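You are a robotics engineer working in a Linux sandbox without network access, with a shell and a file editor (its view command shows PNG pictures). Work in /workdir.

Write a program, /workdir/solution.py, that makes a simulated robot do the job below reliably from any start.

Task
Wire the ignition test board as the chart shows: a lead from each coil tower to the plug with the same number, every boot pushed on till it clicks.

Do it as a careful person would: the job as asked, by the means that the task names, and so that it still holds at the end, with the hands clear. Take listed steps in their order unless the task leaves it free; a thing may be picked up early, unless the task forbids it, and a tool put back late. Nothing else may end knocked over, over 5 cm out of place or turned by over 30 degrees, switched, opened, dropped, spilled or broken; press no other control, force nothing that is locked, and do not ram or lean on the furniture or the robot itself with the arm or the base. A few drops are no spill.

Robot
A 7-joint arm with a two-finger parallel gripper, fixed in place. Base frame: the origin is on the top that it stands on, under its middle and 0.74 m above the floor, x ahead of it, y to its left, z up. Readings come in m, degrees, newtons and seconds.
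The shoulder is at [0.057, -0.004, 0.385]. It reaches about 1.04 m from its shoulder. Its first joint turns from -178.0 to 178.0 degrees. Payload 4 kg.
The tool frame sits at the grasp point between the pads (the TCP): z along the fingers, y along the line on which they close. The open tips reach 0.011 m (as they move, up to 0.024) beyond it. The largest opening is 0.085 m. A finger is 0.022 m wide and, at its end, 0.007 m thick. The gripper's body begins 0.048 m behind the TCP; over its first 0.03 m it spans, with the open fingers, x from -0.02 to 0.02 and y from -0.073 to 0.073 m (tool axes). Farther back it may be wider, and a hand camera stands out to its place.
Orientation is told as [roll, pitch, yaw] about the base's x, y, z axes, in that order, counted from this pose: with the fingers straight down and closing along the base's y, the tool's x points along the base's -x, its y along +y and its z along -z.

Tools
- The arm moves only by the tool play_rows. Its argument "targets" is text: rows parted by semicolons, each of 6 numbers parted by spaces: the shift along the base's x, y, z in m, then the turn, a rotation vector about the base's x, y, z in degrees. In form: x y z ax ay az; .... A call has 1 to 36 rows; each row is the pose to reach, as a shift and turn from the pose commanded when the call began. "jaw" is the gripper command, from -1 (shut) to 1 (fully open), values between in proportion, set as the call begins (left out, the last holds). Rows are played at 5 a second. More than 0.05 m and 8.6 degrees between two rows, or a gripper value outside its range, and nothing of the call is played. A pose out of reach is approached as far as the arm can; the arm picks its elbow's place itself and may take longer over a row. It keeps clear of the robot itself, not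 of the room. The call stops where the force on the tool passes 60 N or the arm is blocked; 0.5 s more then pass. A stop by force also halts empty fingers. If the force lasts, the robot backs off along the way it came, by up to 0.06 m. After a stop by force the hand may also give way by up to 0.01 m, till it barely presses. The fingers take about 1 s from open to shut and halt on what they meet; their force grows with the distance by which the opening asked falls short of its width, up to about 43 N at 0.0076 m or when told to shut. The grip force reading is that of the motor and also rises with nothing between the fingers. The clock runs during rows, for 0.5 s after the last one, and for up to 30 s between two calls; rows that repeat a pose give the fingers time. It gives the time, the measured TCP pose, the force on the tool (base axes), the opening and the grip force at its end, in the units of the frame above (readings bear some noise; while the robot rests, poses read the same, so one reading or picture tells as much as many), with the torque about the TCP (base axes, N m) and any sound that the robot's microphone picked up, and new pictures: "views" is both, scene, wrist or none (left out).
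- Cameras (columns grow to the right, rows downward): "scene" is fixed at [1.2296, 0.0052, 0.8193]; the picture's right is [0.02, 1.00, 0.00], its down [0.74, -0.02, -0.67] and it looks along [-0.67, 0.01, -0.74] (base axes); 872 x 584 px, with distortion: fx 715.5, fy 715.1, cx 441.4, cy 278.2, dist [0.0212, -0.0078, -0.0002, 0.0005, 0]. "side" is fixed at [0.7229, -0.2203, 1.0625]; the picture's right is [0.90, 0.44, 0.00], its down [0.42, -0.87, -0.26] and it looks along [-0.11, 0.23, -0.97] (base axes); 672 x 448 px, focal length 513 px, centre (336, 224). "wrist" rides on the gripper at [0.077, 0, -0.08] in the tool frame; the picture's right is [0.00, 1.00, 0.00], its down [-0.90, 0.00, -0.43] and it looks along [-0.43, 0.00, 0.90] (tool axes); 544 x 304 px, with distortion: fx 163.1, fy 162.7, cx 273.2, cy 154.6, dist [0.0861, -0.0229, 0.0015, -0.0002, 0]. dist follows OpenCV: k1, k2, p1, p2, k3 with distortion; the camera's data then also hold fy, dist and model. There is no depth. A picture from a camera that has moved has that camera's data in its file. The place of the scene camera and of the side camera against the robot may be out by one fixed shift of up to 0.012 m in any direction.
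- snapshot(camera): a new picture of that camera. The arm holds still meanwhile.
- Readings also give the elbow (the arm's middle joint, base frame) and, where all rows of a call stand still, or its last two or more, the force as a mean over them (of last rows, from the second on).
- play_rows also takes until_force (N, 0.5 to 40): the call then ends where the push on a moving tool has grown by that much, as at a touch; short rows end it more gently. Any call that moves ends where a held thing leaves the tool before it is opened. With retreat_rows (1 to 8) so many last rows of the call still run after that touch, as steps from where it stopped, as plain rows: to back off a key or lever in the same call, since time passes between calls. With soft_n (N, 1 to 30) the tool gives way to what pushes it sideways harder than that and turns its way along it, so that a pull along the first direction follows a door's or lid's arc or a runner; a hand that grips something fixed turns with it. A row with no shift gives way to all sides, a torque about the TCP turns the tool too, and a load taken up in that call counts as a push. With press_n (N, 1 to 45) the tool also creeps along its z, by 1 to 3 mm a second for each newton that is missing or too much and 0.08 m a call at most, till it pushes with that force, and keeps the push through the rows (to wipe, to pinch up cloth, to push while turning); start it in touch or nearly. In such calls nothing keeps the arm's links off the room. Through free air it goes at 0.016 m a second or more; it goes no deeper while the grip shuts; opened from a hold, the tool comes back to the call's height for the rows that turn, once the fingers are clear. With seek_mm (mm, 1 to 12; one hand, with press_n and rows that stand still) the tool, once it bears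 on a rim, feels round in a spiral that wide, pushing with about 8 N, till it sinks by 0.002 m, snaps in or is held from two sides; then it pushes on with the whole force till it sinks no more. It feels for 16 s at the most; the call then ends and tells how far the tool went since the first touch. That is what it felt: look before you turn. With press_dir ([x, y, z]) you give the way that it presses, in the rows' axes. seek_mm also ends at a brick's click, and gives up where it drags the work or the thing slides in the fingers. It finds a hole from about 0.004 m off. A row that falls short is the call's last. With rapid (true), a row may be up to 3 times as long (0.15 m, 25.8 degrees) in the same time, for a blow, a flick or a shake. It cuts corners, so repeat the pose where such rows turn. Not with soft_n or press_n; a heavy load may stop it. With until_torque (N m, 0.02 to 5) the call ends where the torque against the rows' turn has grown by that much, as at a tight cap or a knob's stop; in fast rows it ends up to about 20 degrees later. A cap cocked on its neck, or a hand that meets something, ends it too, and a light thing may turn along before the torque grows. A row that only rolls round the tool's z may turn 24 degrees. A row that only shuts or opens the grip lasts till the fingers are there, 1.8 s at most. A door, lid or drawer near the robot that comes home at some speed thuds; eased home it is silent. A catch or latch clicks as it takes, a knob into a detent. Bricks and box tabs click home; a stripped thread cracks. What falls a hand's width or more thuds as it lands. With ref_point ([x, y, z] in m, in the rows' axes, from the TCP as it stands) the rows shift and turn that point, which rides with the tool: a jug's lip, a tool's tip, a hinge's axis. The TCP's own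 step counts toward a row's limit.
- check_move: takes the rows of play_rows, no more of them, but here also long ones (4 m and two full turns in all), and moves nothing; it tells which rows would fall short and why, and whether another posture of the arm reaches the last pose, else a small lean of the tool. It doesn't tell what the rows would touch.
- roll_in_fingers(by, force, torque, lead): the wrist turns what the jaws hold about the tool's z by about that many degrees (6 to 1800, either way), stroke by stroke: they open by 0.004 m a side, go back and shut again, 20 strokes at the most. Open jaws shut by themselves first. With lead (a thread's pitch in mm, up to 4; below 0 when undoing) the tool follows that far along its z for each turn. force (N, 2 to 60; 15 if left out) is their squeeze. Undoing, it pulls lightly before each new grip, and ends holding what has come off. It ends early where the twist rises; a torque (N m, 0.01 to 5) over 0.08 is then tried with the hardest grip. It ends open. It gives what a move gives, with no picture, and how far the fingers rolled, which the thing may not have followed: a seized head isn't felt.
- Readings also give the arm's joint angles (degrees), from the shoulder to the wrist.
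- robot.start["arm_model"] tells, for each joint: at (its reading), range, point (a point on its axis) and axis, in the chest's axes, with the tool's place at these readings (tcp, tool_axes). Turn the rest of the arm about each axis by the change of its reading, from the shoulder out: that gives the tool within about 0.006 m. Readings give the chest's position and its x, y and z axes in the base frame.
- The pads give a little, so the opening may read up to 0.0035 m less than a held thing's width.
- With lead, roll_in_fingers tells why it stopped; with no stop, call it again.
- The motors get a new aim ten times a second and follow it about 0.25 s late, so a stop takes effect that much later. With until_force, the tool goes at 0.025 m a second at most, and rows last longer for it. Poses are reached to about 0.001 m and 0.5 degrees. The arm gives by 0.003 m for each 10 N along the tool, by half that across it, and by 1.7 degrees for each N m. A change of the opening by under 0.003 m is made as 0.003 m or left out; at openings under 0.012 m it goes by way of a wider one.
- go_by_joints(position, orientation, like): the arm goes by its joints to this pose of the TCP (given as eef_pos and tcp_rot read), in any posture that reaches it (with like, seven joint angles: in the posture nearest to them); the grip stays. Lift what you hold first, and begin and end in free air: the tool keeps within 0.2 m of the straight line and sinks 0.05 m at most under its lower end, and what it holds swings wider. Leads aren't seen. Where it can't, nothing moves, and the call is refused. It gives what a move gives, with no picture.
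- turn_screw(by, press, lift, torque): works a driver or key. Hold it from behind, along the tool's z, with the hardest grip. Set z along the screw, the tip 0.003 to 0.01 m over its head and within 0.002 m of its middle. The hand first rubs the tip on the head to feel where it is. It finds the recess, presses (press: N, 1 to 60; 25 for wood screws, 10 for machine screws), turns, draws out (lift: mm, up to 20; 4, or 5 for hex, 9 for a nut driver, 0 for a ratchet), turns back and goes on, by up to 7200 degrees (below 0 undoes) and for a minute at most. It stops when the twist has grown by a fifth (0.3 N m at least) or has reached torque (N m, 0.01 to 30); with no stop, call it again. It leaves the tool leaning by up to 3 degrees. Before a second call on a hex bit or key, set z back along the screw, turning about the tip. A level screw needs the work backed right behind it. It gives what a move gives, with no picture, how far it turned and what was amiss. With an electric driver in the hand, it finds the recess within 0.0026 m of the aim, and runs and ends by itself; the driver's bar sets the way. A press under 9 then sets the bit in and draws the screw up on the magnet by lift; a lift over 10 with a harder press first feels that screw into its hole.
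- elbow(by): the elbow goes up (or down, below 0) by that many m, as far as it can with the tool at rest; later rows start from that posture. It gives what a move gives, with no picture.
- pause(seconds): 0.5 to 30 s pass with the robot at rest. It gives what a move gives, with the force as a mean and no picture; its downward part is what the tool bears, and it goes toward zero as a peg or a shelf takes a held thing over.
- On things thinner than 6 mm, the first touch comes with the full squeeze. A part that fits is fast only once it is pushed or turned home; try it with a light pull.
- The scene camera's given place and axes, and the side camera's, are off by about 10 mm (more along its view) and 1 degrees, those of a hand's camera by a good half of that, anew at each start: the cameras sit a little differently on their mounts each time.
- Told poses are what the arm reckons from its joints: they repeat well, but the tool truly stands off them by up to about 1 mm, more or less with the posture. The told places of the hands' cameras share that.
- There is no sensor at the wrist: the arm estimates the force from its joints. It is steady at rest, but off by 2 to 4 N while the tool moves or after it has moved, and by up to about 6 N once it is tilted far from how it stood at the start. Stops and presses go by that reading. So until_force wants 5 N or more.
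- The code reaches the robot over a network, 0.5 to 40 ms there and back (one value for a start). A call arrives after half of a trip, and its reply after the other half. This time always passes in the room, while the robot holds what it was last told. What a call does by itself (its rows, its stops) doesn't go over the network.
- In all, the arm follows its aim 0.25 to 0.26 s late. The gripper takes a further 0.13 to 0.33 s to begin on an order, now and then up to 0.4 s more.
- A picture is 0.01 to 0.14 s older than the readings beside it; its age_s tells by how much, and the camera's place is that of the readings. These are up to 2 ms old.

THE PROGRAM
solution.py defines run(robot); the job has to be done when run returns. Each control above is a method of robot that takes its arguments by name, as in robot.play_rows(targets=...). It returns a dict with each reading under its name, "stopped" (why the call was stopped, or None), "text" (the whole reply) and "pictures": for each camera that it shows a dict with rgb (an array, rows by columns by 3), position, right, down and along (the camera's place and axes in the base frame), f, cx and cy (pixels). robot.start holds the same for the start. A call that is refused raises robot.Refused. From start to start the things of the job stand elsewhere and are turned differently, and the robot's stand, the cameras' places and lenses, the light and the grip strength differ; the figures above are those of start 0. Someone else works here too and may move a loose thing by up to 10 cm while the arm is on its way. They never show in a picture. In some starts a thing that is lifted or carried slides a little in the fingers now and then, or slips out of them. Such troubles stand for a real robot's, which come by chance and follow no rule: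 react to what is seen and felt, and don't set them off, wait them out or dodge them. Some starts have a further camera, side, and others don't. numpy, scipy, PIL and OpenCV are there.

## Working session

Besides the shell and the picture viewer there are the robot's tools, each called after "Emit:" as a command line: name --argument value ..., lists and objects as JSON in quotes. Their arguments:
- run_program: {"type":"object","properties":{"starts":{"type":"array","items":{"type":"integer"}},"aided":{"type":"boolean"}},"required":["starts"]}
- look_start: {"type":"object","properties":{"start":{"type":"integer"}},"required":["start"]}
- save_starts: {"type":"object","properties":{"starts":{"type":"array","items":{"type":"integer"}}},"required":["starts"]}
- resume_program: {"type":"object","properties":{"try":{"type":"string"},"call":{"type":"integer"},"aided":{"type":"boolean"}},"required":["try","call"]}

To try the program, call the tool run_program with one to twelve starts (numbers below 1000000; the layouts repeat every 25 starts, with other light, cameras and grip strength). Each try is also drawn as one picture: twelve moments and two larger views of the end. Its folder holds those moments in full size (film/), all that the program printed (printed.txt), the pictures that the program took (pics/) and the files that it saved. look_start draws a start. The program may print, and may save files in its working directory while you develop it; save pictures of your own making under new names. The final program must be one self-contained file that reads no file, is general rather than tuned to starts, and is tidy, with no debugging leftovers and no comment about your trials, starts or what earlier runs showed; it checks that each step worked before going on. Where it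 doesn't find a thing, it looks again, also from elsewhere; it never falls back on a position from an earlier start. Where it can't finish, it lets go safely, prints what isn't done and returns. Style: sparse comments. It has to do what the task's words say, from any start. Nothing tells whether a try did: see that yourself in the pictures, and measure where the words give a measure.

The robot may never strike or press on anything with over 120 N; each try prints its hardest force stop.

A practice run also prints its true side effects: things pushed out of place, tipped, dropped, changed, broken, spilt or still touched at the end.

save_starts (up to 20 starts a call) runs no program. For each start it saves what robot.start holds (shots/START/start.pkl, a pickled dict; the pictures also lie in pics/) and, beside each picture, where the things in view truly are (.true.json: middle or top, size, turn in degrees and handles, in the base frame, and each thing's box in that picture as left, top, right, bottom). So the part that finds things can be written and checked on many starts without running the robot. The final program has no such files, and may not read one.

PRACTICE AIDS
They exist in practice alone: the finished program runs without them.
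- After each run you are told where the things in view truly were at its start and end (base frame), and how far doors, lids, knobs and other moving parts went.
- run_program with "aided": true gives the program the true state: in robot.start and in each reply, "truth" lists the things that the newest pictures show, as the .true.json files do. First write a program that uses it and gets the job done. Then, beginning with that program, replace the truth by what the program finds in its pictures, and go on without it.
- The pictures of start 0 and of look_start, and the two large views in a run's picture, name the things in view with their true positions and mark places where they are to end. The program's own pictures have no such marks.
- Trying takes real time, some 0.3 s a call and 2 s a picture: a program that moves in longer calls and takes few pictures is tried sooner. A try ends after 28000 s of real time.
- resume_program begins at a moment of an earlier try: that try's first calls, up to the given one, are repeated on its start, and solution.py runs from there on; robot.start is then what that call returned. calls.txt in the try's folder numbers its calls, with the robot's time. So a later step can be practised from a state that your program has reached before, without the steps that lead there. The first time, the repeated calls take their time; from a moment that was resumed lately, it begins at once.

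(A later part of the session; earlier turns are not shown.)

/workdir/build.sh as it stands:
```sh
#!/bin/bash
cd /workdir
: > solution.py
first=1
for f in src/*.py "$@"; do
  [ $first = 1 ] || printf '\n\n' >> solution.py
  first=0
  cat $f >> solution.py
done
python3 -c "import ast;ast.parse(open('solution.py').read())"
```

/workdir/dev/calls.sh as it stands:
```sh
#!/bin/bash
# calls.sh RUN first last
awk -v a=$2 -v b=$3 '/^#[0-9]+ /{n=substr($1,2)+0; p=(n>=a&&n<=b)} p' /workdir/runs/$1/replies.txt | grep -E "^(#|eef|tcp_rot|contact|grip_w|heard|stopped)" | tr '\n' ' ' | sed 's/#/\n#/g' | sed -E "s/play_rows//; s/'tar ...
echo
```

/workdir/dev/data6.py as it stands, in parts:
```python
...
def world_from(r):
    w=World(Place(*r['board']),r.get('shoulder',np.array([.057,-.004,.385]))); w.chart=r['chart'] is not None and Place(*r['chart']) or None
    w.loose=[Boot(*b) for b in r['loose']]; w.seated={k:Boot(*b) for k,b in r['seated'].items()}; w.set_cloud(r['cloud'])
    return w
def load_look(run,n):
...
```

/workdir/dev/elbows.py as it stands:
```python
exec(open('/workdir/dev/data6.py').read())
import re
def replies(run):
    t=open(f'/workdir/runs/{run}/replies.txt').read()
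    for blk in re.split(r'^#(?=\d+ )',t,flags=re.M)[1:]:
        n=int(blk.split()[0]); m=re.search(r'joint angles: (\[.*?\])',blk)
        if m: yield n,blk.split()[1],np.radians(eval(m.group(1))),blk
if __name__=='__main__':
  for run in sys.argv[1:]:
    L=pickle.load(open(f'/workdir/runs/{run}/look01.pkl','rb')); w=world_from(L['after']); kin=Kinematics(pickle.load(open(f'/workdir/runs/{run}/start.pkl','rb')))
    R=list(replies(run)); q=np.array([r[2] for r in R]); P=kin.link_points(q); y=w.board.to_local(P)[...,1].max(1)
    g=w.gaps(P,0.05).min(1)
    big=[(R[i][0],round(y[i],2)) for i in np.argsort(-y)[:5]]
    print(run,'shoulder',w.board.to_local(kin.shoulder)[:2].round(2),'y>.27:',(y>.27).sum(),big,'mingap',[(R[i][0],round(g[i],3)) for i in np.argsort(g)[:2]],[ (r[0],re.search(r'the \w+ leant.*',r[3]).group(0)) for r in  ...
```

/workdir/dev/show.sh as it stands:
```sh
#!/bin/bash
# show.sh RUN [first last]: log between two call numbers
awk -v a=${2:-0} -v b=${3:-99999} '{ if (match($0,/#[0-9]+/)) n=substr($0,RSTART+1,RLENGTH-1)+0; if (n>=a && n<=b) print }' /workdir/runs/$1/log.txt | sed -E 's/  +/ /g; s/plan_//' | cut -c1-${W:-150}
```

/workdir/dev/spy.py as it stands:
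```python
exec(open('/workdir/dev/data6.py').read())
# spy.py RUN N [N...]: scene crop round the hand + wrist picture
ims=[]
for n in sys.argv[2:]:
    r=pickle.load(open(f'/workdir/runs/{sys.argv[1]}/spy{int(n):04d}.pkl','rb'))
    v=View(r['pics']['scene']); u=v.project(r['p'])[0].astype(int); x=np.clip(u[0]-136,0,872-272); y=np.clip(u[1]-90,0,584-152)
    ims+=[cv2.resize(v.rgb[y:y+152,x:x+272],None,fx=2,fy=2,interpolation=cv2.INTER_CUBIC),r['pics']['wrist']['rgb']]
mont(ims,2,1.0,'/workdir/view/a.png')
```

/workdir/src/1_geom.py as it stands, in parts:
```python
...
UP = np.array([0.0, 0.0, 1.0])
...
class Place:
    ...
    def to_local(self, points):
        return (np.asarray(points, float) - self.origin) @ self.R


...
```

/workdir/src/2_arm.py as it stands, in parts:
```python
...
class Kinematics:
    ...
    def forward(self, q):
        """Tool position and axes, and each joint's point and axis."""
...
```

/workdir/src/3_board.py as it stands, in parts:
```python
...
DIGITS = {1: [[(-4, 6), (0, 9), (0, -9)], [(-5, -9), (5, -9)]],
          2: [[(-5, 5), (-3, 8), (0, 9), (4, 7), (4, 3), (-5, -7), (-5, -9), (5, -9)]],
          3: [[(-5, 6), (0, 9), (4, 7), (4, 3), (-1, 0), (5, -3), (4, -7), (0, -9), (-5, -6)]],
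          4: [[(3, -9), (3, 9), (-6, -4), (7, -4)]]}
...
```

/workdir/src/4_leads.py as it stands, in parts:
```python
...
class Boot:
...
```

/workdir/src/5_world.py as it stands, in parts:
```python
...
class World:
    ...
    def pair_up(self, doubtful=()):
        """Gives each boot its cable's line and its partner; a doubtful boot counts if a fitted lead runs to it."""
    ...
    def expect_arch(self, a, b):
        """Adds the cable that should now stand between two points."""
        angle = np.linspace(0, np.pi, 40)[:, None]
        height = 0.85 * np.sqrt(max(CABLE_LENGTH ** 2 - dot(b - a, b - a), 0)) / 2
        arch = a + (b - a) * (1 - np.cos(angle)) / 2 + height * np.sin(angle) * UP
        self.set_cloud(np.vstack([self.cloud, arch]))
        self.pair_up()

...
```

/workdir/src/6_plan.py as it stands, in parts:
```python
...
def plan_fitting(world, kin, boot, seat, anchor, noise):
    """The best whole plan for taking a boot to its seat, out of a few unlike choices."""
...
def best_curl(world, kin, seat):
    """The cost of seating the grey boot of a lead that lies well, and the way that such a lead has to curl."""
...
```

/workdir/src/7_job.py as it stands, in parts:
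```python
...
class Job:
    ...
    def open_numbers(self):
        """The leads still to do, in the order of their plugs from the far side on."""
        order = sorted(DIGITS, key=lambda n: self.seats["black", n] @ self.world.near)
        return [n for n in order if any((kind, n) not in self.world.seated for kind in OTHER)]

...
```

Emit:
run_program --starts '[201,910,1011,32,41,31,27,39,44,43,40,42]'

```text
start 201: the program ran to its end; ended at 1362 s after 673 calls; force stops 0; side effects: none; picture: runs/030_start201/film.png
truly, at the start (base frame, m): ignition lead middle [0.808, -0.329, 0.005]; long plug boot middle [0.742, -0.464, 0.009], turned 143.0 degrees; short coil boot middle [0.707, -0.421, 0.011], turned 144.0 degrees; ignition lead middle [0.781, -0.294, 0.01]; long plug boot middle [0.635, -0.341, 0.01], turned 99.0 degrees; short coil boot middle [0.644, -0.265, 0.011], turned 89.0 degrees; ignition lead middle [0.336, 0.088, 0.007]; long plug boot middle [0.235, -0.027, 0.009], turned 129.0 degrees; short coil boot middle [0.22, 0.024, 0.012], turned 133.0 degrees; ignition lead middle [0.284, 0.143, 0.007]; long plug boot middle [0.156, 0.06, 0.009], turned 112.0 degrees; short coil boot middle [0.15, 0.121, 0.011], turned 112.0 degrees; wiring chart middle [0.268, -0.316, 0.133], turned 137.0 degrees
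truly, at the end (base frame, m): ignition lead middle [0.394, -0.071, 0.211]; long plug boot middle [0.429, 0.012, 0.084], turned 17.0 degrees; short coil boot middle [0.419, -0.105, 0.084], turned -5.0 degrees; ignition lead middle [0.464, -0.116, 0.216]; long plug boot middle [0.479, -0.038, 0.084], turned -54.0 degrees; short coil boot middle [0.421, -0.187, 0.084], turned -4.0 degrees; ignition lead middle [0.461, -0.104, 0.2]; long plug boot middle [0.528, -0.087, 0.084], turned 161.0 degrees; short coil boot middle [0.461, -0.147, 0.084], turned -35.0 degrees; ignition lead middle [0.461, -0.112, 0.191]; long plug boot middle [0.577, -0.137, 0.084], turned 41.0 degrees; short coil boot middle [0.379, -0.145, 0.084], turned -96.0 degrees; wiring chart middle [0.268, -0.316, 0.133], turned 137.0 degrees
All four leads are on and have clicked.

start 910: the program ran to its end; ended at 1308 s after 631 calls; force stops 0; side effects: none; picture: runs/030_start910/film.png
truly, at the start (base frame, m): ignition lead middle [0.718, -0.448, 0.005]; long plug boot middle [0.692, -0.595, 0.009], turned 161.0 degrees; short coil boot middle [0.639, -0.563, 0.011], turned 161.0 degrees; ignition lead middle [0.756, -0.239, 0.005]; long plug boot middle [0.693, -0.371, 0.009], turned 150.0 degrees; short coil boot middle [0.648, -0.329, 0.011], turned 150.0 degrees; ignition lead middle [0.455, 0.086, 0.005]; long plug boot middle [0.344, -0.016, 0.009], turned 121.0 degrees; short coil boot middle [0.325, 0.042, 0.011], turned 121.0 degrees; ignition lead middle [0.394, 0.252, 0.004]; long plug boot middle [0.303, 0.131, 0.009], turned 132.0 degrees; short coil boot middle [0.274, 0.185, 0.011], turned 132.0 degrees; wiring chart middle [0.404, -0.423,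 0.133], turned 137.0 degrees
truly, at the end (base frame, m): ignition lead middle [0.471, -0.141, 0.212]; long plug boot middle [0.5, -0.059, 0.084], turned 41.0 degrees; short coil boot middle [0.489, -0.175, 0.084], turned 1.0 degrees; ignition lead middle [0.498, -0.181, 0.213]; long plug boot middle [0.55, -0.109, 0.084], turned -3.0 degrees; short coil boot middle [0.492, -0.258, 0.084], turned 1.0 degrees; ignition lead middle [0.537, -0.2, 0.204]; long plug boot middle [0.648, -0.207, 0.084], turned 1.0 degrees; short coil boot middle [0.449, -0.216, 0.084], turned -61.0 degrees; ignition lead middle [0.556, -0.199, 0.215]; long plug boot middle [0.599, -0.158, 0.084], turned 17.0 degrees; short coil boot middle [0.531, -0.218, 0.084], turned 31.0 degrees
All four leads are on and have clicked.

start 1011: the program ran to its end; ended at 1320 s after 636 calls; force stops 0; side effects: none; picture: runs/030_start1011/film.png
truly, at the start (base frame, m): ignition lead middle [0.296, 0.023, 0.005]; long plug boot middle [0.151, 0.067, 0.009], turned 62.0 degrees; short coil boot middle [0.192, 0.113, 0.011], turned 62.0 degrees; ignition lead middle [0.46, 0.099, 0.005]; long plug boot middle [0.317, 0.148, 0.009], turned 60.0 degrees; short coil boot middle [0.359, 0.193, 0.011], turned 60.0 degrees; ignition lead middle [0.408, 0.711, 0.005]; long plug boot middle [0.263, 0.668, 0.009], turned 95.0 degrees; short coil boot middle [0.272, 0.729, 0.011], turned 95.0 degrees; ignition lead middle [0.327, 0.787, 0.005]; long plug boot middle [0.179, 0.745, 0.009], turned 88.0 degrees; short coil boot middle [0.194, 0.805, 0.011], turned 88.0 degrees; wiring chart middle [0.03, 0.483, 0.133], turned 94.0 degrees
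truly, at the end (base frame, m): ignition lead middle [0.287, 0.442, 0.204]; long plug boot middle [0.362, 0.485, 0.084], turned 6.0 degrees; short coil boot middle [0.215, 0.42, 0.084], turned 37.0 degrees; ignition lead middle [0.322, 0.507, 0.213]; long plug boot middle [0.362, 0.555, 0.084], turned 80.0 degrees; short coil boot middle [0.272, 0.48, 0.084], turned 59.0 degrees; ignition lead middle [0.317, 0.406, 0.22]; long plug boot middle [0.362, 0.415, 0.084], turned 78.0 degrees; short coil boot middle [0.272, 0.42, 0.084], turned 91.0 degrees; ignition lead middle [0.298, 0.427, 0.211]; long plug boot middle [0.362, 0.345, 0.084], turned 44.0 degrees; short coil boot middle [0.215, 0.48, 0.084], turned 34.0 degrees; wiring chart middle [0.03, 0.484, 0.133], turned 94.0 degrees
All four leads are on and have clicked.

start 32: the program ran to its end; ended at 1692 s after 836 calls; force stops 0; side effects: none; picture: runs/030_start32/film.png
truly, at the start (base frame, m): ignition lead middle [0.742, -0.45, 0.005]; long plug boot middle [0.679, -0.588, 0.009], turned 144.0 degrees; short coil boot middle [0.639, -0.541, 0.011], turned 144.0 degrees; ignition lead middle [0.7, -0.319, 0.005]; long plug boot middle [0.612, -0.442, 0.009], turned 133.0 degrees; short coil boot middle [0.581, -0.388, 0.011], turned 133.0 degrees; ignition lead middle [0.393, 0.03, 0.005]; long plug boot middle [0.323, -0.107, 0.009], turned 142.0 degrees; short coil boot middle [0.288, -0.055, 0.011], turned 142.0 degrees; ignition lead middle [0.39, 0.174, 0.005]; long plug boot middle [0.275, 0.081, 0.009], turned 116.0 degrees; short coil boot middle [0.262, 0.124, 0.011], turned 123.0 degrees; wiring chart middle [0.258, -0.342, 0.133], turned 128.0 degrees
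truly, at the end (base frame, m): ignition lead middle [0.47, -0.133, 0.218]; long plug boot middle [0.5, -0.059, 0.084], turned -18.0 degrees; short coil boot middle [0.489, -0.175, 0.084], turned -48.0 degrees; ignition lead middle [0.508, -0.157, 0.173]; long plug boot middle [0.55, -0.109, 0.084], turned 150.0 degrees; short coil boot middle [0.492, -0.258, 0.084], turned -8.0 degrees; ignition lead middle [0.53, -0.214, 0.182]; long plug boot middle [0.648, -0.207, 0.084], turned -18.0 degrees; short coil boot middle [0.449, -0.216, 0.084], turned -63.0 degrees; ignition lead middle [0.508, -0.173, 0.196]; long plug boot middle [0.598, -0.158, 0.084], turned -41.0 degrees; short coil boot middle [0.532, -0.218, 0.084], turned -27.0 degrees; wiring chart middle [0.258, -0.342, 0.133], turned 128.0 degrees
All four leads are on and have clicked.

start 41: the program ran to its end; ended at 1348 s after 654 calls; force stops 0; side effects: none; picture: runs/030_start41/film.png
truly, at the start (base frame, m): ignition lead middle [0.822, -0.431, 0.005]; long plug boot middle [0.752, -0.565, 0.009], turned 141.0 degrees; short coil boot middle [0.714, -0.517, 0.011], turned 141.0 degrees; ignition lead middle [0.701, -0.303, 0.005]; long plug boot middle [0.644, -0.431, 0.009], turned 159.0 degrees; short coil boot middle [0.592, -0.397, 0.011], turned 159.0 degrees; ignition lead middle [0.512, 0.086, 0.005]; long plug boot middle [0.389, -0.003, 0.009], turned 114.0 degrees; short coil boot middle [0.377, 0.058, 0.011], turned 114.0 degrees; ignition lead middle [0.227, 0.12, 0.005]; long plug boot middle [0.221, -0.031, 0.009], turned 166.0 degrees; short coil boot middle [0.166, -0.003, 0.011], turned 166.0 degrees; wiring chart middle [0.36, -0.459, 0.133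], turned 145.0 degrees
truly, at the end (base frame, m): ignition lead middle [0.501, -0.116, 0.141]; long plug boot middle [0.5, -0.059, 0.084], turned 126.0 degrees; short coil boot middle [0.489, -0.175, 0.084], turned -2.0 degrees; ignition lead middle [0.477, -0.172, 0.197]; long plug boot middle [0.549, -0.109, 0.084], turned 19.0 degrees; short coil boot middle [0.492, -0.258, 0.084], turned 2.0 degrees; ignition lead middle [0.528, -0.179, 0.193]; long plug boot middle [0.648, -0.207, 0.084], turned -24.0 degrees; short coil boot middle [0.449, -0.216, 0.084], turned -62.0 degrees; ignition lead middle [0.537, -0.159, 0.201]; long plug boot middle [0.599, -0.158, 0.084], turned -115.0 degrees; short coil boot middle [0.532, -0.217, 0.084], turned -2.0 degrees
All four leads are on and have clicked.

start 31: the program ran to its end; ended at 1146 s after 538 calls; force stops 0; side effects: none; picture: runs/030_start31/film.png
truly, at the start (base frame, m): ignition lead middle [0.699, -0.418, 0.005]; long plug boot middle [0.614, -0.543, 0.009], turned 134.0 degrees; short coil boot middle [0.582, -0.491, 0.011], turned 134.0 degrees; ignition lead middle [0.8, -0.265, 0.005]; long plug boot middle [0.707, -0.384, 0.01], turned 130.0 degrees; short coil boot middle [0.679, -0.33, 0.011], turned 131.0 degrees; ignition lead middle [0.466, 0.092, 0.005]; long plug boot middle [0.391, -0.039, 0.009], turned 139.0 degrees; short coil boot middle [0.355, 0.011, 0.011], turned 139.0 degrees; ignition lead middle [0.282, 0.118, 0.005]; long plug boot middle [0.195, -0.005, 0.009], turned 133.0 degrees; short coil boot middle [0.164, 0.048, 0.011], turned 133.0 degrees
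truly, at the end (base frame, m): ignition lead middle [0.481, -0.154, 0.208]; long plug boot middle [0.5, -0.059, 0.084], turned 66.0 degrees; short coil boot middle [0.489, -0.176, 0.084], turned -1.0 degrees; ignition lead middle [0.5, -0.189, 0.21]; long plug boot middle [0.55, -0.109, 0.084], turned 38.0 degrees; short coil boot middle [0.492, -0.258, 0.084], turned -2.0 degrees; ignition lead middle [0.541, -0.203, 0.206]; long plug boot middle [0.648, -0.207, 0.084], turned -24.0 degrees; short coil boot middle [0.449, -0.216, 0.084], turned -60.0 degrees; ignition lead middle [0.532, -0.191, 0.211]; long plug boot middle [0.599, -0.158, 0.084], turned 17.0 degrees; short coil boot middle [0.532, -0.218, 0.084], turned -36.0 degrees; wiring chart middle [0.329, -0.314, 0.133], turned 132.0 degrees
All four leads are on and have clicked.

start 27: the program ran to its end; ended at 1743 s after 890 calls; force stops 0; side effects: none; picture: runs/030_start27/film.png
truly, at the start (base frame, m): ignition lead middle [0.884, -0.269, 0.005]; long plug boot middle [0.795, -0.39, 0.009], turned 132.0 degrees; short coil boot middle [0.765, -0.337, 0.011], turned 132.0 degrees; ignition lead middle [0.746, -0.153, 0.005]; long plug boot middle [0.707, -0.296, 0.009], turned 157.0 degrees; short coil boot middle [0.657, -0.26, 0.011], turned 157.0 degrees; ignition lead middle [0.421, 0.092, 0.005]; long plug boot middle [0.327, -0.026, 0.009], turned 130.0 degrees; short coil boot middle [0.299, 0.028, 0.011], turned 130.0 degrees; ignition lead middle [0.23, 0.069, 0.005]; long plug boot middle [0.21, -0.08, 0.009], turned 161.0 degrees; short coil boot middle [0.158, -0.048, 0.011], turned 161.0 degrees
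truly, at the end (base frame, m): ignition lead middle [0.475, -0.075, 0.223]; long plug boot middle [0.465, -0.023, 0.084], turned -134.0 degrees; short coil boot middle [0.454, -0.14, 0.085], turned -66.0 degrees; ignition lead middle [0.486, -0.156, 0.216]; long plug boot middle [0.514, -0.073, 0.084], turned -11.0 degrees; short coil boot middle [0.456, -0.223, 0.084], turned -4.0 degrees; ignition lead middle [0.505, -0.156, 0.167]; long plug boot middle [0.613, -0.172, 0.084], turned 7.0 degrees; short coil boot middle [0.413, -0.181, 0.084], turned -75.0 degrees; ignition lead middle [0.492, -0.103, 0.16]; long plug boot middle [0.564, -0.123, 0.084], turned -161.0 degrees; short coil boot middle [0.496, -0.182, 0.084], turned -1.0 degrees
All four leads are on and have clicked.

start 39: the program ran to its end; ended at 1230 s after 594 calls; force stops 0; side effects: none; picture: runs/030_start39/film.png
truly, at the start (base frame, m): ignition lead middle [0.379, -0.219, 0.007]; long plug boot middle [0.241, -0.161, 0.009], turned 57.0 degrees; short coil boot middle [0.269, -0.146, 0.012], turned 67.0 degrees; ignition lead middle [0.412, -0.15, 0.007]; long plug boot middle [0.317, -0.035, 0.009], turned 28.0 degrees; short coil boot middle [0.365, -0.021, 0.011], turned 31.0 degrees; ignition lead middle [0.875, 0.165, 0.004]; long plug boot middle [0.73, 0.207, 0.009], turned 63.0 degrees; short coil boot middle [0.764, 0.243, 0.011], turned 67.0 degrees; ignition lead middle [0.804, 0.302, 0.005]; long plug boot middle [0.671, 0.373, 0.009], turned 50.0 degrees; short coil boot middle [0.72, 0.411, 0.011], turned 50.0 degrees; wiring chart middle [0.299, 0.228, 0.133], turned 42.0 degrees
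truly, at the end (base frame, m): ignition lead middle [0.524, 0.112, 0.203]; long plug boot middle [0.599, 0.087, 0.084], turned -56.0 degrees; short coil boot middle [0.449, 0.145, 0.084], turned -13.0 degrees; ignition lead middle [0.599, 0.139, 0.217]; long plug boot middle [0.649, 0.136, 0.084], turned 130.0 degrees; short coil boot middle [0.532, 0.147, 0.084], turned -1.0 degrees; ignition lead middle [0.52, 0.082, 0.221]; long plug boot middle [0.55, 0.038, 0.084], turned 67.0 degrees; short coil boot middle [0.49, 0.104, 0.084], turned 43.0 degrees; ignition lead middle [0.486, 0.091, 0.211]; long plug boot middle [0.5, -0.012, 0.084], turned -38.0 degrees; short coil boot middle [0.491, 0.187, 0.084], turned -13.0 degrees; wiring chart middle [0.299, 0.228, 0.133], turned 42.0 degrees
All four leads are on and have clicked.

start 44: the simulator could not run this start; take another

start 43: the program ran to its end; ended at 1268 s after 603 calls; force stops 0; side effects: none; picture: runs/030_start43/film.png
truly, at the start (base frame, m): ignition lead middle [0.399, -0.145, 0.005]; long plug boot middle [0.26, -0.085, 0.009], turned 55.0 degrees; short coil boot middle [0.309, -0.039, 0.012], turned 53.0 degrees; ignition lead middle [0.296, -0.015, 0.005]; long plug boot middle [0.192, 0.095, 0.009], turned 32.0 degrees; short coil boot middle [0.25, 0.115, 0.011], turned 32.0 degrees; ignition lead middle [0.657, 0.273, 0.005]; long plug boot middle [0.548, 0.383, 0.009], turned 16.0 degrees; short coil boot middle [0.609, 0.386, 0.011], turned 16.0 degrees; ignition lead middle [0.627, 0.327, 0.011]; long plug boot middle [0.575, 0.468, 0.009], turned 9.0 degrees; short coil boot middle [0.637, 0.464, 0.011], turned 9.0 degrees
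truly, at the end (base frame, m): ignition lead middle [0.524, 0.216, 0.219]; long plug boot middle [0.577, 0.207, 0.084], turned 109.0 degrees; short coil boot middle [0.461, 0.218, 0.084], turned 36.0 degrees; ignition lead middle [0.462, 0.197, 0.202]; long plug boot middle [0.528, 0.158, 0.084], turned -63.0 degrees; short coil boot middle [0.378, 0.216, 0.084], turned 8.0 degrees; ignition lead middle [0.435, 0.166, 0.205]; long plug boot middle [0.429, 0.059, 0.084], turned -46.0 degrees; short coil boot middle [0.421, 0.258, 0.084], turned -47.0 degrees; ignition lead middle [0.459, 0.137, 0.212]; long plug boot middle [0.479, 0.108, 0.084], turned -25.0 degrees; short coil boot middle [0.418, 0.175, 0.084], turned 23.0 degrees; wiring chart middle [0.272, 0.448, 0.133], turned 49.0 degrees
All four leads are on and have clicked.

start 40: the program ran to its end; ended at 1313 s after 658 calls; force stops 0; side effects: none; picture: runs/030_start40/film.png
truly, at the start (base frame, m): ignition lead middle [0.405, -0.267, 0.006]; long plug boot middle [0.262, -0.216, 0.009], turned 60.0 degrees; short coil boot middle [0.299, -0.185, 0.012], turned 65.0 degrees; ignition lead middle [0.452, -0.229, 0.005]; long plug boot middle [0.368, -0.107, 0.009], turned 25.0 degrees; short coil boot middle [0.401, -0.103, 0.011], turned 32.0 degrees; ignition lead middle [0.738, 0.217, 0.005]; long plug boot middle [0.637, 0.331, 0.009], turned 26.0 degrees; short coil boot middle [0.697, 0.345, 0.011], turned 26.0 degrees; ignition lead middle [0.723, 0.376, 0.005]; long plug boot middle [0.571, 0.403, 0.009], turned 48.0 degrees; short coil boot middle [0.622, 0.437, 0.011], turned 47.0 degrees
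truly, at the end (base frame, m): ignition lead middle [0.599, 0.146, 0.217]; long plug boot middle [0.649, 0.137, 0.084], turned 114.0 degrees; short coil boot middle [0.532, 0.147, 0.084], turned 17.0 degrees; ignition lead middle [0.519, 0.107, 0.202]; long plug boot middle [0.599, 0.087, 0.084], turned -40.0 degrees; short coil boot middle [0.449, 0.145, 0.084], turned 15.0 degrees; ignition lead middle [0.528, 0.076, 0.22]; long plug boot middle [0.549, 0.038, 0.084], turned 13.0 degrees; short coil boot middle [0.489, 0.105, 0.084], turned 41.0 degrees; ignition lead middle [0.524, 0.092, 0.207]; long plug boot middle [0.5, -0.012, 0.084], turned -18.0 degrees; short coil boot middle [0.491, 0.187, 0.084], turned -3.0 degrees; wiring chart middle [0.288, 0.271, 0.133], turned 55.0 degrees
All four leads are on and have clicked.

start 42: the program ran to its end; ended at 1331 s after 675 calls; force stops 0; side effects: none; picture: runs/030_start42/film.png
truly, at the start (base frame, m): ignition lead middle [0.27, -0.279, 0.005]; long plug boot middle [0.177, -0.16, 0.009], turned 26.0 degrees; short coil boot middle [0.236, -0.146, 0.011], turned 26.0 degrees; ignition lead middle [0.387, -0.102, 0.005]; long plug boot middle [0.272, -0.004, 0.009], turned 38.0 degrees; short coil boot middle [0.328, 0.022, 0.011], turned 38.0 degrees; ignition lead middle [0.693, 0.236, 0.005]; long plug boot middle [0.584, 0.346, 0.009], turned 14.0 degrees; short coil boot middle [0.646, 0.348, 0.011], turned 14.0 degrees; ignition lead middle [0.811, 0.36, 0.005]; long plug boot middle [0.703, 0.465, 0.009], turned 34.0 degrees; short coil boot middle [0.76, 0.488, 0.011], turned 34.0 degrees; wiring chart middle [0.287, 0.274, 0.133], turned 46.0 degrees
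truly, at the end (base frame, m): ignition lead middle [0.514, 0.108, 0.203]; long plug boot middle [0.599, 0.088, 0.084], turned -42.0 degrees; short coil boot middle [0.449, 0.145, 0.084], turned 0.0 degrees; ignition lead middle [0.588, 0.145, 0.212]; long plug boot middle [0.648, 0.137, 0.084], turned 17.0 degrees; short coil boot middle [0.532, 0.147, 0.084], turned 11.0 degrees; ignition lead middle [0.544, 0.095, 0.205]; long plug boot middle [0.549, 0.038, 0.084], turned 8.0 degrees; short coil boot middle [0.489, 0.105, 0.084], turned -1.0 degrees; ignition lead middle [0.5, 0.086, 0.216]; long plug boot middle [0.5, -0.011, 0.084], turned 25.0 degrees; short coil boot middle [0.491, 0.187, 0.084], turned 11.0 degrees; wiring chart middle [0.287, 0.274, 0.133], turned 46.0 degrees
All four leads are on and have clicked.
```

```bash
cd /workdir; ls runs/030_start44 | head; W=130 dev/show.sh 030_start44 | tail -8; for r in runs/030_*; do echo "== $r"; grep -E "FREE|FAILED|!|shift|drag|off|inf" $r/log.txt | sed -E 's/  +/ /g; s/plan_//; s/F changed by as much as was asked; the c?o?//' | cut -c1-110; done
```

```text
== runs/030_start1011
== runs/030_start201
 shift g[-3 -3 8] inf
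 fitting g[27 2 1] inf
== runs/030_start27
 ! #64 play seek row 3: it sank and bears again, or is held from [2 1 10] [0 1 1] 0.0216
 ! #66 play uf25 row 6:  snap [3 2 10] [ 3 0 -1] 0.0216
 ! #630 play thud [42 -13 4] [1 1 2] 0.006
 ! #811 play seek row 3: it sank and bears again, or is held from [3 -1 11] [-1 1 1] 0.0212
 ! #813 play uf25 row 7:  snap [3 -1 11] [3 0 2] 0.0212
== runs/030_start31
== runs/030_start32
 ! #529 play seek row 3: it sank and bears again, or is held from [3 -1 11] [-1 0 4] 0.0211
 ! #531 play uf25 row 8:  [3 -1 11] [ 3 -1 6] 0.0217
 ! #533 play uf25 row 7:  [3 -1 11] [-1 -2 2] 0.0217
 ! #535 play uf25 row 8:  [3 -1 11] [ 2 -2 11] 0.0217
 ! #539 play seek row 3: it sank and bears again, or is held from [3 -1 11] [ 1 -1 3] 0.0211
 ! #541 play uf25 row 7:  [3 -1 11] [ 1 -1 7] 0.0211
 ! #543 play uf25 row 7:  [3 -1 11] [ 0 -2 1] 0.0211
 ! #545 play uf25 row 7:  [3 -1 11] [3 0 9] 0.0211
 push FAILED #546 t1102
== runs/030_start39
== runs/030_start40
 ! #212 play row 5: the held thing left the tool; the command [-21 1 12] [3 2 1] 0.0
== runs/030_start41
 fitting g[38 8 1] inf
 ! #387 play seek row 3: it sank and bears again, or is held from [-4 4 10] [-2 -3 4] 0.0223
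 ! #389 play uf25 row 7:  [-4 4 10] [-2 -5 4] 0.0223
 ! #390 play [-4 4 10] [ 0 -11 4] 0.0223
 ! #391 play uf25 row 6:  [-4 4 10] [-2 -4 3] 0.0223
 ! #393 play uf25 row 8:  snap [-4 4 9] [-1 -4 4] 0.0223
== runs/030_start42
 ! #123 play row 5: the held thing left the tool; the command [-12 -5 17] [ 0 -2 3] 0.0
 run FAILED #124 t235 [-18 -3 12]->[10 -13 15] w0.0
== runs/030_start43
 ! #336 play seek row 3: it sank and bears again, or is held from [-4 -5 10] [0 1 0] 0.0224
 ! #338 play uf25 row 6:  snap [-3 -4 10] [4 0 0] 0.0224
== runs/030_start910ls: cannot access 'runs/030_start44': No such file or directory
awk: fatal: cannot open file `/workdir/runs/030_start44/log.txt' for reading: No such file or directory
```

```bash
cd /workdir && W=140 dev/show.sh 030_start32 440 840 | grep -v "! #5[34]"; echo; W=140 dev/show.sh 030_start27 480 890; echo;  W=140 dev/show.sh 030_start42 105 200; echo; W=140 dev/show.sh 030_start40 195 290
```

```text
 L19 #499 t1007 n6: b[31 7 1]11P g[22 6 1]8P
START 4 #499 t1007 sb0 mv1
 L20 #508 t1020 n4: b[31 7 1]9P g[22 6 1]7P
 fitting g[22 6 1] 14.0 at [22 4 3] (6.9) h86 dip45 s-6 spot[24 -9 0] fl0.0
 ! #529 play seek row 3: it sank and bears again, or is held from [3 -1 11] [-1 0 4] 0.0211
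 push FAILED #546 t1102
 put_back #556 t1127 w0.0217 at [22 4 10]
 L21 #582 t1177 n6: b[19 3 1]10P g[22 4 1]9P
 L22 #603 t1209 n6: b[19 3 1]10P g[22 4 1]9P
START 4 #603 t1209 sb1 mv1
 L23 #612 t1226 n4: b[19 3 1]10P g[22 4 1]7P
 fitting g[22 4 1] 24.7 at [22 4 3] (19.4) h-9 dip25 s-114 spot[26 -19 0] fl0.0
 L24 #623 t1243 n5: b[19 3 1]9P g[22 4 1]8P
 fetch g[22 4 1] 3.8 at [17 -19 3] mid[25 -14 45] to[18 8 4] way146
 L25 #671 t1344 n6: b[39 -5 1]11P g[29 -12 1]8P
START 4 #671 t1344 sb1 mv2
 L26 #689 t1378 n5: b[39 -5 1]11P g[29 -12 1]7P
 fetch g[29 -12 1] 3.6 at [18 8 3] mid[24 12 45] to[42 -13 4] way-29
 L27 #734 t1464 n6: b[23 2 1]11P g[20 -12 1]9P
START 4 #734 t1464 sb1 mv3
 L28 #742 t1480 n4: b[23 2 1]11P g[20 -12 1]8P
 fitting g[20 -12 1] 22.8 at [21 -12 2] (9.6) h86 dip52 s-18 spot[24 -9 0] fl0.0
 L29 #790 t1605 n6: b[22 -6 4]10S
FINISH black 4 #790 t1605 sb0 mv0
 L30 #798 t1619 n4: b[22 -6 4]11S
 fitting b[22 -6 4] 0.5 at [21 -6 5] (0.2) h-81 dip45 mid[23 -17 22]
 L31 #836 t1692 n6: 
END #836 t1692 real 1398 cpu 175 joints 106 b1 b2 b3 b4 g1 g2 g3 g4

 L20 #520 t1002 n6: b[-39 -9 1]11P g[-33 -11 1]8P b[-38 -10 2]8 b[22 -8 3]7 b[15 11 3]10S
FINISH black 3 #520 t1002 sb0 mv0
 L21 #535 t1027 n4: b[15 11 4]11S b[-39 -9 1]11P g[-33 -11 1]8P b[-38 -10 2]8 b[22 -8 3]7
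 fitting b[15 11 4] 5.4 at [15 10 5] (2.1) h-56 dip25 mid[8 -11 37]
 L22 #572 t1105 n6: b[-39 -9 1]11P g[-33 -11 1]8P b[-38 -10 2]8
START 4 #572 t1105 sb0 mv0
 L23 #586 t1133 n6: b[-39 -9 1]11P g[-33 -11 1]8P
 L24 #610 t1173 n5: b[-39 -9 1]11P g[-33 -11 1]9P
 fetch g[-33 -11 1] 7.1 at [-34 -34 2] mid[-18 -4 55] to[42 -13 4] way-28
 ! #630 play thud [42 -13 4] [1 1 2] 0.006
 L25 #655 t1268 n6: b[20 -1 1]10P g[20 -11 1]8P
START 4 #655 t1268 sb0 mv1
 L26 #664 t1285 n4: b[20 -1 1]10P g[20 -11 1]9P
 fitting g[20 -11 1] 28.3 at [22 -11 3] (13.0) h87 dip52 s-6 spot[24 -18 0] fl0.0
 L27 #676 t1305 n5: b[20 0 1]10P g[19 -11 1]9P
 fetch g[19 -11 1] 5.8 at [42 -12 3] mid[45 -12 36] to[18 -16 4] way-171
 L28 #715 t1376 n6: b[43 -20 1]11P g[39 -26 1]8P
START 4 #715 t1376 sb0 mv2
 L29 #725 t1394 n4: b[43 -20 1]11P g[39 -26 1]7P
 fitting g[39 -26 1] 33.8 at [39 -26 3] (24.1) h-8 dip5 s84 spot[27 8 0] fl0.0
 L30 #736 t1414 n5: b[43 -20 1]11P g[39 -26 1]8P
 fetch g[39 -26 1] 4.5 at [18 -19 3] mid[26 -9 37] to[48 -16 4] way-32
 L31 #773 t1490 n6: b[28 0 1]11P g[27 -9 1]8P
START 4 #773 t1490 sb0 mv3
 L32 #783 t1506 n4: b[28 0 1]9P g[27 -9 1]7P
 fitting g[27 -9 1] 18.9 at [29 -10 3] (10.8) h87 dip52 s-28 spot[22 -8 0] fl0.0
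 ! #811 play seek row 3: it sank and bears again, or is held from [3 -1 11] [-1 1 1] 0.0212
 ! #813 play uf25 row 7: F changed by as much as was asked; the co snap [3 -1 11] [3 0 2] 0.0212
 L33 #832 t1624 n6: b[14 -3 4]10
 L34 #844 t1646 n6: b[14 -3 4]8S
FINISH black 4 #844 t1646 sb0 mv0
 L35 #856 t1672 n4: b[14 -3 4]10S
 fitting b[14 -3 4] 4.1 at [15 -4 5] (0.4) h-44 dip25 mid[20 -1 27]
 L36 #890 t1743 n6: 
END #890 t1743 real 1449 cpu 212 joints 114 b1 b2 b3 b4 g1 g2 g3 g4

 L4 #112 t212 n4: b[-18 -2 3]11S g[-40 -4 1]7P b[-44 0 1]11P
 fitting b[-18 -2 3] 0.4 at [-18 -3 5] (0.2) h-134 dip35 mid[-4 -8 17]
 ! #123 play row 5: the held thing left the tool; the command [-12 -5 17] [ 0 -2 3] 0.0
 run FAILED #124 t235 [-18 -3 12]->[10 -13 15] w0.0
 put_back #124 t235 w0.0 at [-18 -3 12]
 L5 #143 t262 n6: b[-44 0 1]11 g[-39 -3 1]8
 L6 #158 t285 n6: b[-17 0 4]10S b[-44 0 1]11 g[-39 -3 1]8
FINISH black 4 #158 t285 sb1 mv0
 L7 #166 t296 n4: b[-17 0 4]10S b[-44 0 1]11 g[-39 -3 1]8
 fitting b[-17 0 4] 0.5 at [-17 -1 4] (0.2) h-134 dip35 mid[-14 -7 17]
 L8 #199 t364 n6: b[-44 0 1]11 g[-39 -3 1]8
START 3 #199 t364 sb0 mv0

 L8 #201 t403 n4: b[-22 2 3]11S b[-42 -9 1]12
 fitting b[-22 2 3] 0.4 at [-21 1 5] (0.2) h-123 dip45 mid[-9 -6 17]
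 ! #212 play row 5: the held thing left the tool; the command [-21 1 12] [3 2 1] 0.0
 put_back #212 t426 w0.0 at [-21 1 12]
 L9 #233 t466 n6: b[-24 2 3]12
 L10 #246 t491 n6: b[-24 2 3]12S
FINISH black 3 #246 t491 sb1 mv0
 L11 #254 t505 n4: b[-24 3 3]11S
 fitting b[-24 3 3] 0.5 at [-23 2 5] (0.3) h-123 dip35 mid[-10 -6 17]
 L12 #288 t568 n6: 
START 2 #288 t568 sb0 mv0
```

```bash
cd /workdir && ls runs/030_start32/spy05*; dev/calls.sh 030_start32 525 547; python3 dev/spy.py 030_start32 $(ls runs/030_start32/spy05[24]* | sed -E 's/.*spy0*([0-9]+).pkl/\1/')
```

```text
runs/030_start32/spy0526.pkl
runs/030_start32/spy0547.pkl
runs/030_start32/spy0557.pkl

#525  {12} [0.4798,-0.184,0.1466] [-0.5,-45.1,42.4] F[0.8,-0.5,3.4] w0.0149 
#526  {1,'views': 'both'} [0.4797,-0.1837,0.1465] [-0.5,-45.0,42.4] F[0.8,-0.1,3.2] w0.0149 
#527  {1} [0.477,-0.185,0.1439] [0.3,-42.6,41.8] F[2.0,-1.1,3.4] w0.0149 
#528  {4,uf12} [0.4775,-0.1856,0.1257] [-0.5,-42.5,42.6] F[3.1,-0.9,6.8] w0.0211 
#529  {3,seek} [0.4797,-0.1866,0.1087] [3.5,-42.4,41.7] F[-0.8,0.5,4.2] w0.0211 stopped in row 3: it sank and bears again,or is he
#530  {4} [0.4763,-0.1873,0.111] [0.1,-47.5,42.5] F[1.2,-0.6,7.7] w0.0211 
#531  {9,uf25} [0.4768,-0.1872,0.1088] [0.0,-47.4,42.6] F[2.7,-1.1,6.4] w0.0217 stopped in row 8: the force on the tool changed by
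#532  {3} [0.4779,-0.185,0.11] [-0.5,-43.8,41.2] F[4.8,-1.9,7.7] w0.0217 
#533  {8,uf25} [0.4779,-0.1856,0.1073] [-0.4,-43.0,42.8] F[-1.3,-1.7,2.2] w0.0217 stopped in row 7: the force on the tool changed 
#534  {5} [0.474,-0.1896,0.1111] [-0.1,-52.3,42.2] F[0.9,-0.6,9.8] w0.0217 
#535  {9,uf25} [0.4746,-0.1894,0.1088] [-0.2,-52.6,43.1] F[1.6,-1.8,11.2] w0.0217 stopped in row 8: the force on the tool changed 
#536  {8} [0.472,-0.1884,0.1384] [0.0,-53.7,41.5] F[2.6,-1.1,-3.5] w0.0217 
#537  {2} [0.4761,-0.1862,0.1439] [0.3,-45.4,41.7] F[1.6,-0.4,-2.2] w0.0217 
#538  {5,uf12} [0.4759,-0.1855,0.1227] [0.1,-45.4,41.9] F[2.5,0.1,1.9] w0.0217 
#539  {3,seek} [0.4772,-0.1858,0.1062] [-0.9,-44.2,44.2] F[0.7,-0.7,2.7] w0.0211 stopped in row 3: it sank and bears again,or is h
#540  {2} [0.4758,-0.1873,0.1078] [-0.4,-47.3,42.4] F[2.9,0.8,5.1] w0.0211 
#541  {8,uf25} [0.476,-0.1876,0.1073] [0.1,-47.6,42.3] F[1.1,-1.0,6.8] w0.0211 stopped in row 7: the force on the tool changed by 
#542  {3} [0.4773,-0.1855,0.1078] [-0.2,-43.7,41.4] F[2.6,-3.0,6.8] w0.0211 
#543  {7,uf25} [0.4771,-0.1858,0.1062] [-0.1,-42.6,42.1] F[0.5,-1.5,1.3] w0.0211 stopped in row 7: the force on the tool changed b
#544  {6} [0.4725,-0.19,0.1091] [0.1,-51.5,42.2] F[2.2,-2.3,5.9] w0.0211 
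#545  {9,uf25} [0.4729,-0.1897,0.1087] [-0.4,-52.6,42.5] F[2.6,-0.5,8.7] w0.0211 stopped in row 7: the force on the tool changed b
#546  {7} [0.4709,-0.1883,0.1378] [0.6,-53.8,41.2] F[0.7,-2.1,-3.7] w0.0211 
#547  {1,'views': 'both'} [0.4709,-0.1881,0.1375] [0.6,-53.8,41.2] F[0.7,-2.1,-3.9] w0.0211 
```

View /workdir/view/a.png

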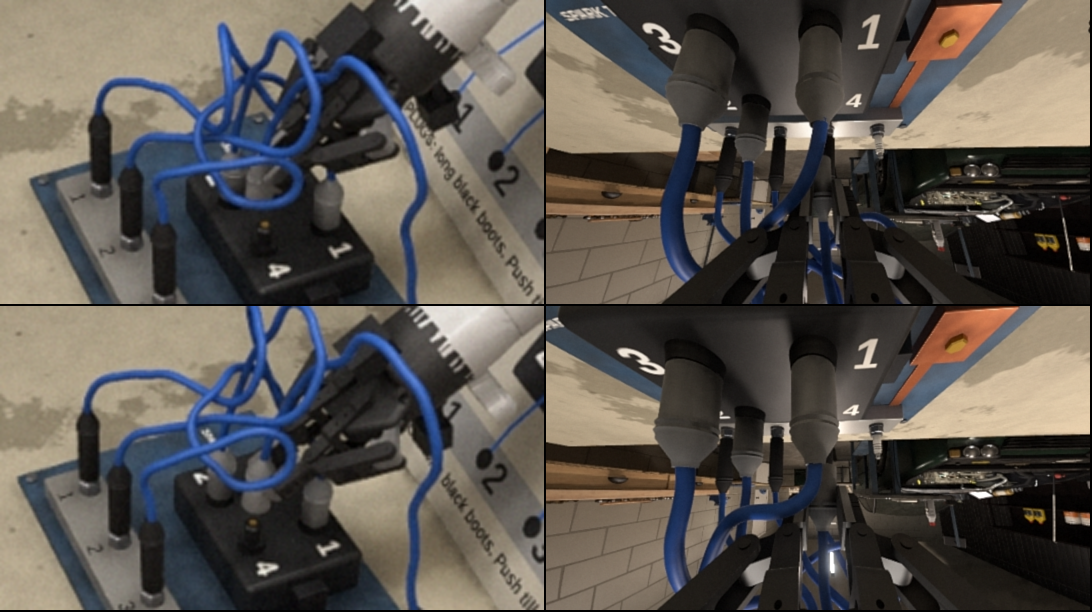

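```bash
cd /workdir && cat > dev/order.py <<'E'
exec(open('/workdir/dev/elbows.py').read().split("if __name__")[0])
ang=lambda w,v:int(np.degrees(np.arctan2(*(v@w.board.R)[1::-1])))
for d in sorted(glob.glob('/workdir/runs/030_*')+glob.glob('/workdir/runs/029_start708')+glob.glob('/workdir/runs/029_start1112')):
    run=d.split('/')[-1]; log=open(d+'/log.txt').read().splitlines()
    if not [l for l in log if l.startswith('START')][0].startswith('START 1'): continue
    def look_before(tag,last=False):
        i=[k for k,l in enumerate(log) if l.startswith(tag)][-1 if last else 0]
        if last: return int(re.match(r' L(\d+)',log[i+1])[1])
        return [int(m[1]) for l in log[:i] if (m:=re.match(r' L(\d+) ',l))][-1]
    L=load_look(run,look_before('START 3')); w=world_from(L['after']); w.pair_up(); kin=L['kin']; S=L['seats']
    s=f"{run[4:]:10} now: g3 {best_curl(w,kin,S['grey',3])[0]:.1f}"
    L4=load_look(run,look_before('START 4')); w4=world_from(L4['after']); w4.pair_up()
    s+=f" g4 {best_curl(w4,kin,S['grey',4])[0]:.1f} | swapped: g4 {best_curl(w,kin,S['grey',4])[0]:.1f}"
    def wire4(w):
        for k in ('grey','black'): w.seated[k,4]=Boot(k,S[k,4],-UP)
        w.expect_arch(w.seated['grey',4].tail,w.seated['black',4].tail)
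    wire4(w); s+=f" g3 {best_curl(w,kin,S['grey',3])[0]:.1f}"
    L=load_look(run,look_before('FINISH black 3',True)); w=world_from(L['after']); w.pair_up()
    g=w.seated['grey',3]; b=w.partner.get(g)
    if b:
        p0=plan_fitting(w,kin,b,S['black',3],g.tail,lambda:0); line=w.lines[b]; wire4(w); w.lines[b]=line; w.partner[b]=g; w.lines[g]=line[::-1]; w.partner[g]=b
        if b not in w.loose: w.loose.append(b)
        p=plan_fitting(w,kin,b,S['black',3],g.tail,lambda:0)
        s+=f' b3 {p0.cost:.1f} -> {p.cost:.1f}'
        if p.grasp:
            P,R=kin.forward(p.way)[:2]; s+=f' ({p.choice.cost:.1f}) h{ang(w,-R[-1][:,2])} dip{np.degrees(np.arcsin(-R[-1][2,2])):.0f} mid{(w.board.to_local(P[24])*100).round()}'
    print(s)
E
python3 dev/order.py
```

```text
start1112  now: g3 0.3 g4 4.2 | swapped: g4 0.5 g3 0.3 b3 0.9 -> 2.0 (0.9) h-81 dip45 mid[10. -6. 37.]
start708   now: g3 1.0 g4 3.6 | swapped: g4 0.7 g3 1.0 b3 0.6 -> 0.7 (0.3) h-81 dip52 mid[10. -2. 37.]
start201   now: g3 1.0 g4 4.7 | swapped: g4 3.4 g3 1.0 b3 0.6 -> 0.9 (0.3) h-80 dip45 mid[ 12. -12.  32.]
start27    now: g3 0.2 g4 11.2 | swapped: g4 9.1 g3 0.2 b3 5.4 -> 7.0 (2.8) h-68 dip15 mid[17. -9. 22.]
start31    now: g3 1.6 g4 8.0 | swapped: g4 1.2 g3 1.6 b3 0.6 -> 1.5 (1.0) h-69 dip25 mid[ 6. -2. 37.]
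start32    now: g3 0.0 g4 6.3 | swapped: g4 0.2 g3 0.0
start41    now: g3 0.0 g4 3.1 | swapped: g4 3.9 g3 0.0 b3 0.6 -> 0.8 (0.4) h-80 dip52 mid[15. -7. 32.]
start910   now: g3 0.4 g4 4.8 | swapped: g4 0.0 g3 0.4 b3 1.2 -> 1.7 (0.9) h-81 dip35 mid[14. -9. 32.]
```

```bash
cd /workdir && python3 - <<'E'
def sub(f,a,b,n=1):
    s=open(f).read(); assert s.count(a)==n,(f,a,s.count(a)); open(f,'w').write(s.replace(a,b))
sub('src/7_job.py','''        """The leads still to do, in the order of their plugs from the far side on."""
        order = sorted(DIGITS, key=lambda n: self.seats["black", n] @ self.world.near)
''','''        """The leads still to do, by their plugs from the far side on; but the most hemmed in tower is not left to last."""
        near, back = self.world.near, self.world.back
        order = sorted(DIGITS, key=lambda n: self.seats["black", n] @ near)
        if order[-1] == max(DIGITS, key=lambda n: self.seats["grey", n] @ (near - back)):
            order[-2:] = order[:-3:-1]
''')
E
grep -n "DIGITS" src/3_board.py | head -3; ./build.sh dev/hooks.py; for r in runs/015_* runs/017_* runs/028_*; do echo -n "${r#*start}:$(grep -m1 START $r/log.txt | cut -c7) "; done
```

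```text
148:DIGITS = {1: [[(-4, 6), (0, 9), (0, -9)], [(-5, -9), (5, -9)]],
158:    for digit, strokes in DIGITS.items():
173:    ranked = sorted(itertools.permutations(DIGITS), key=lambda order: -scores[range(4), order].sum())
0:4 1:1 12:1 2:1 3:4 5:4 10:1 11:4 13:4 4:4 6:1 7:1 8:1 9:4 14:4 15:4 16:1 17:4 18:4 19:4 2:1 7:1 
```

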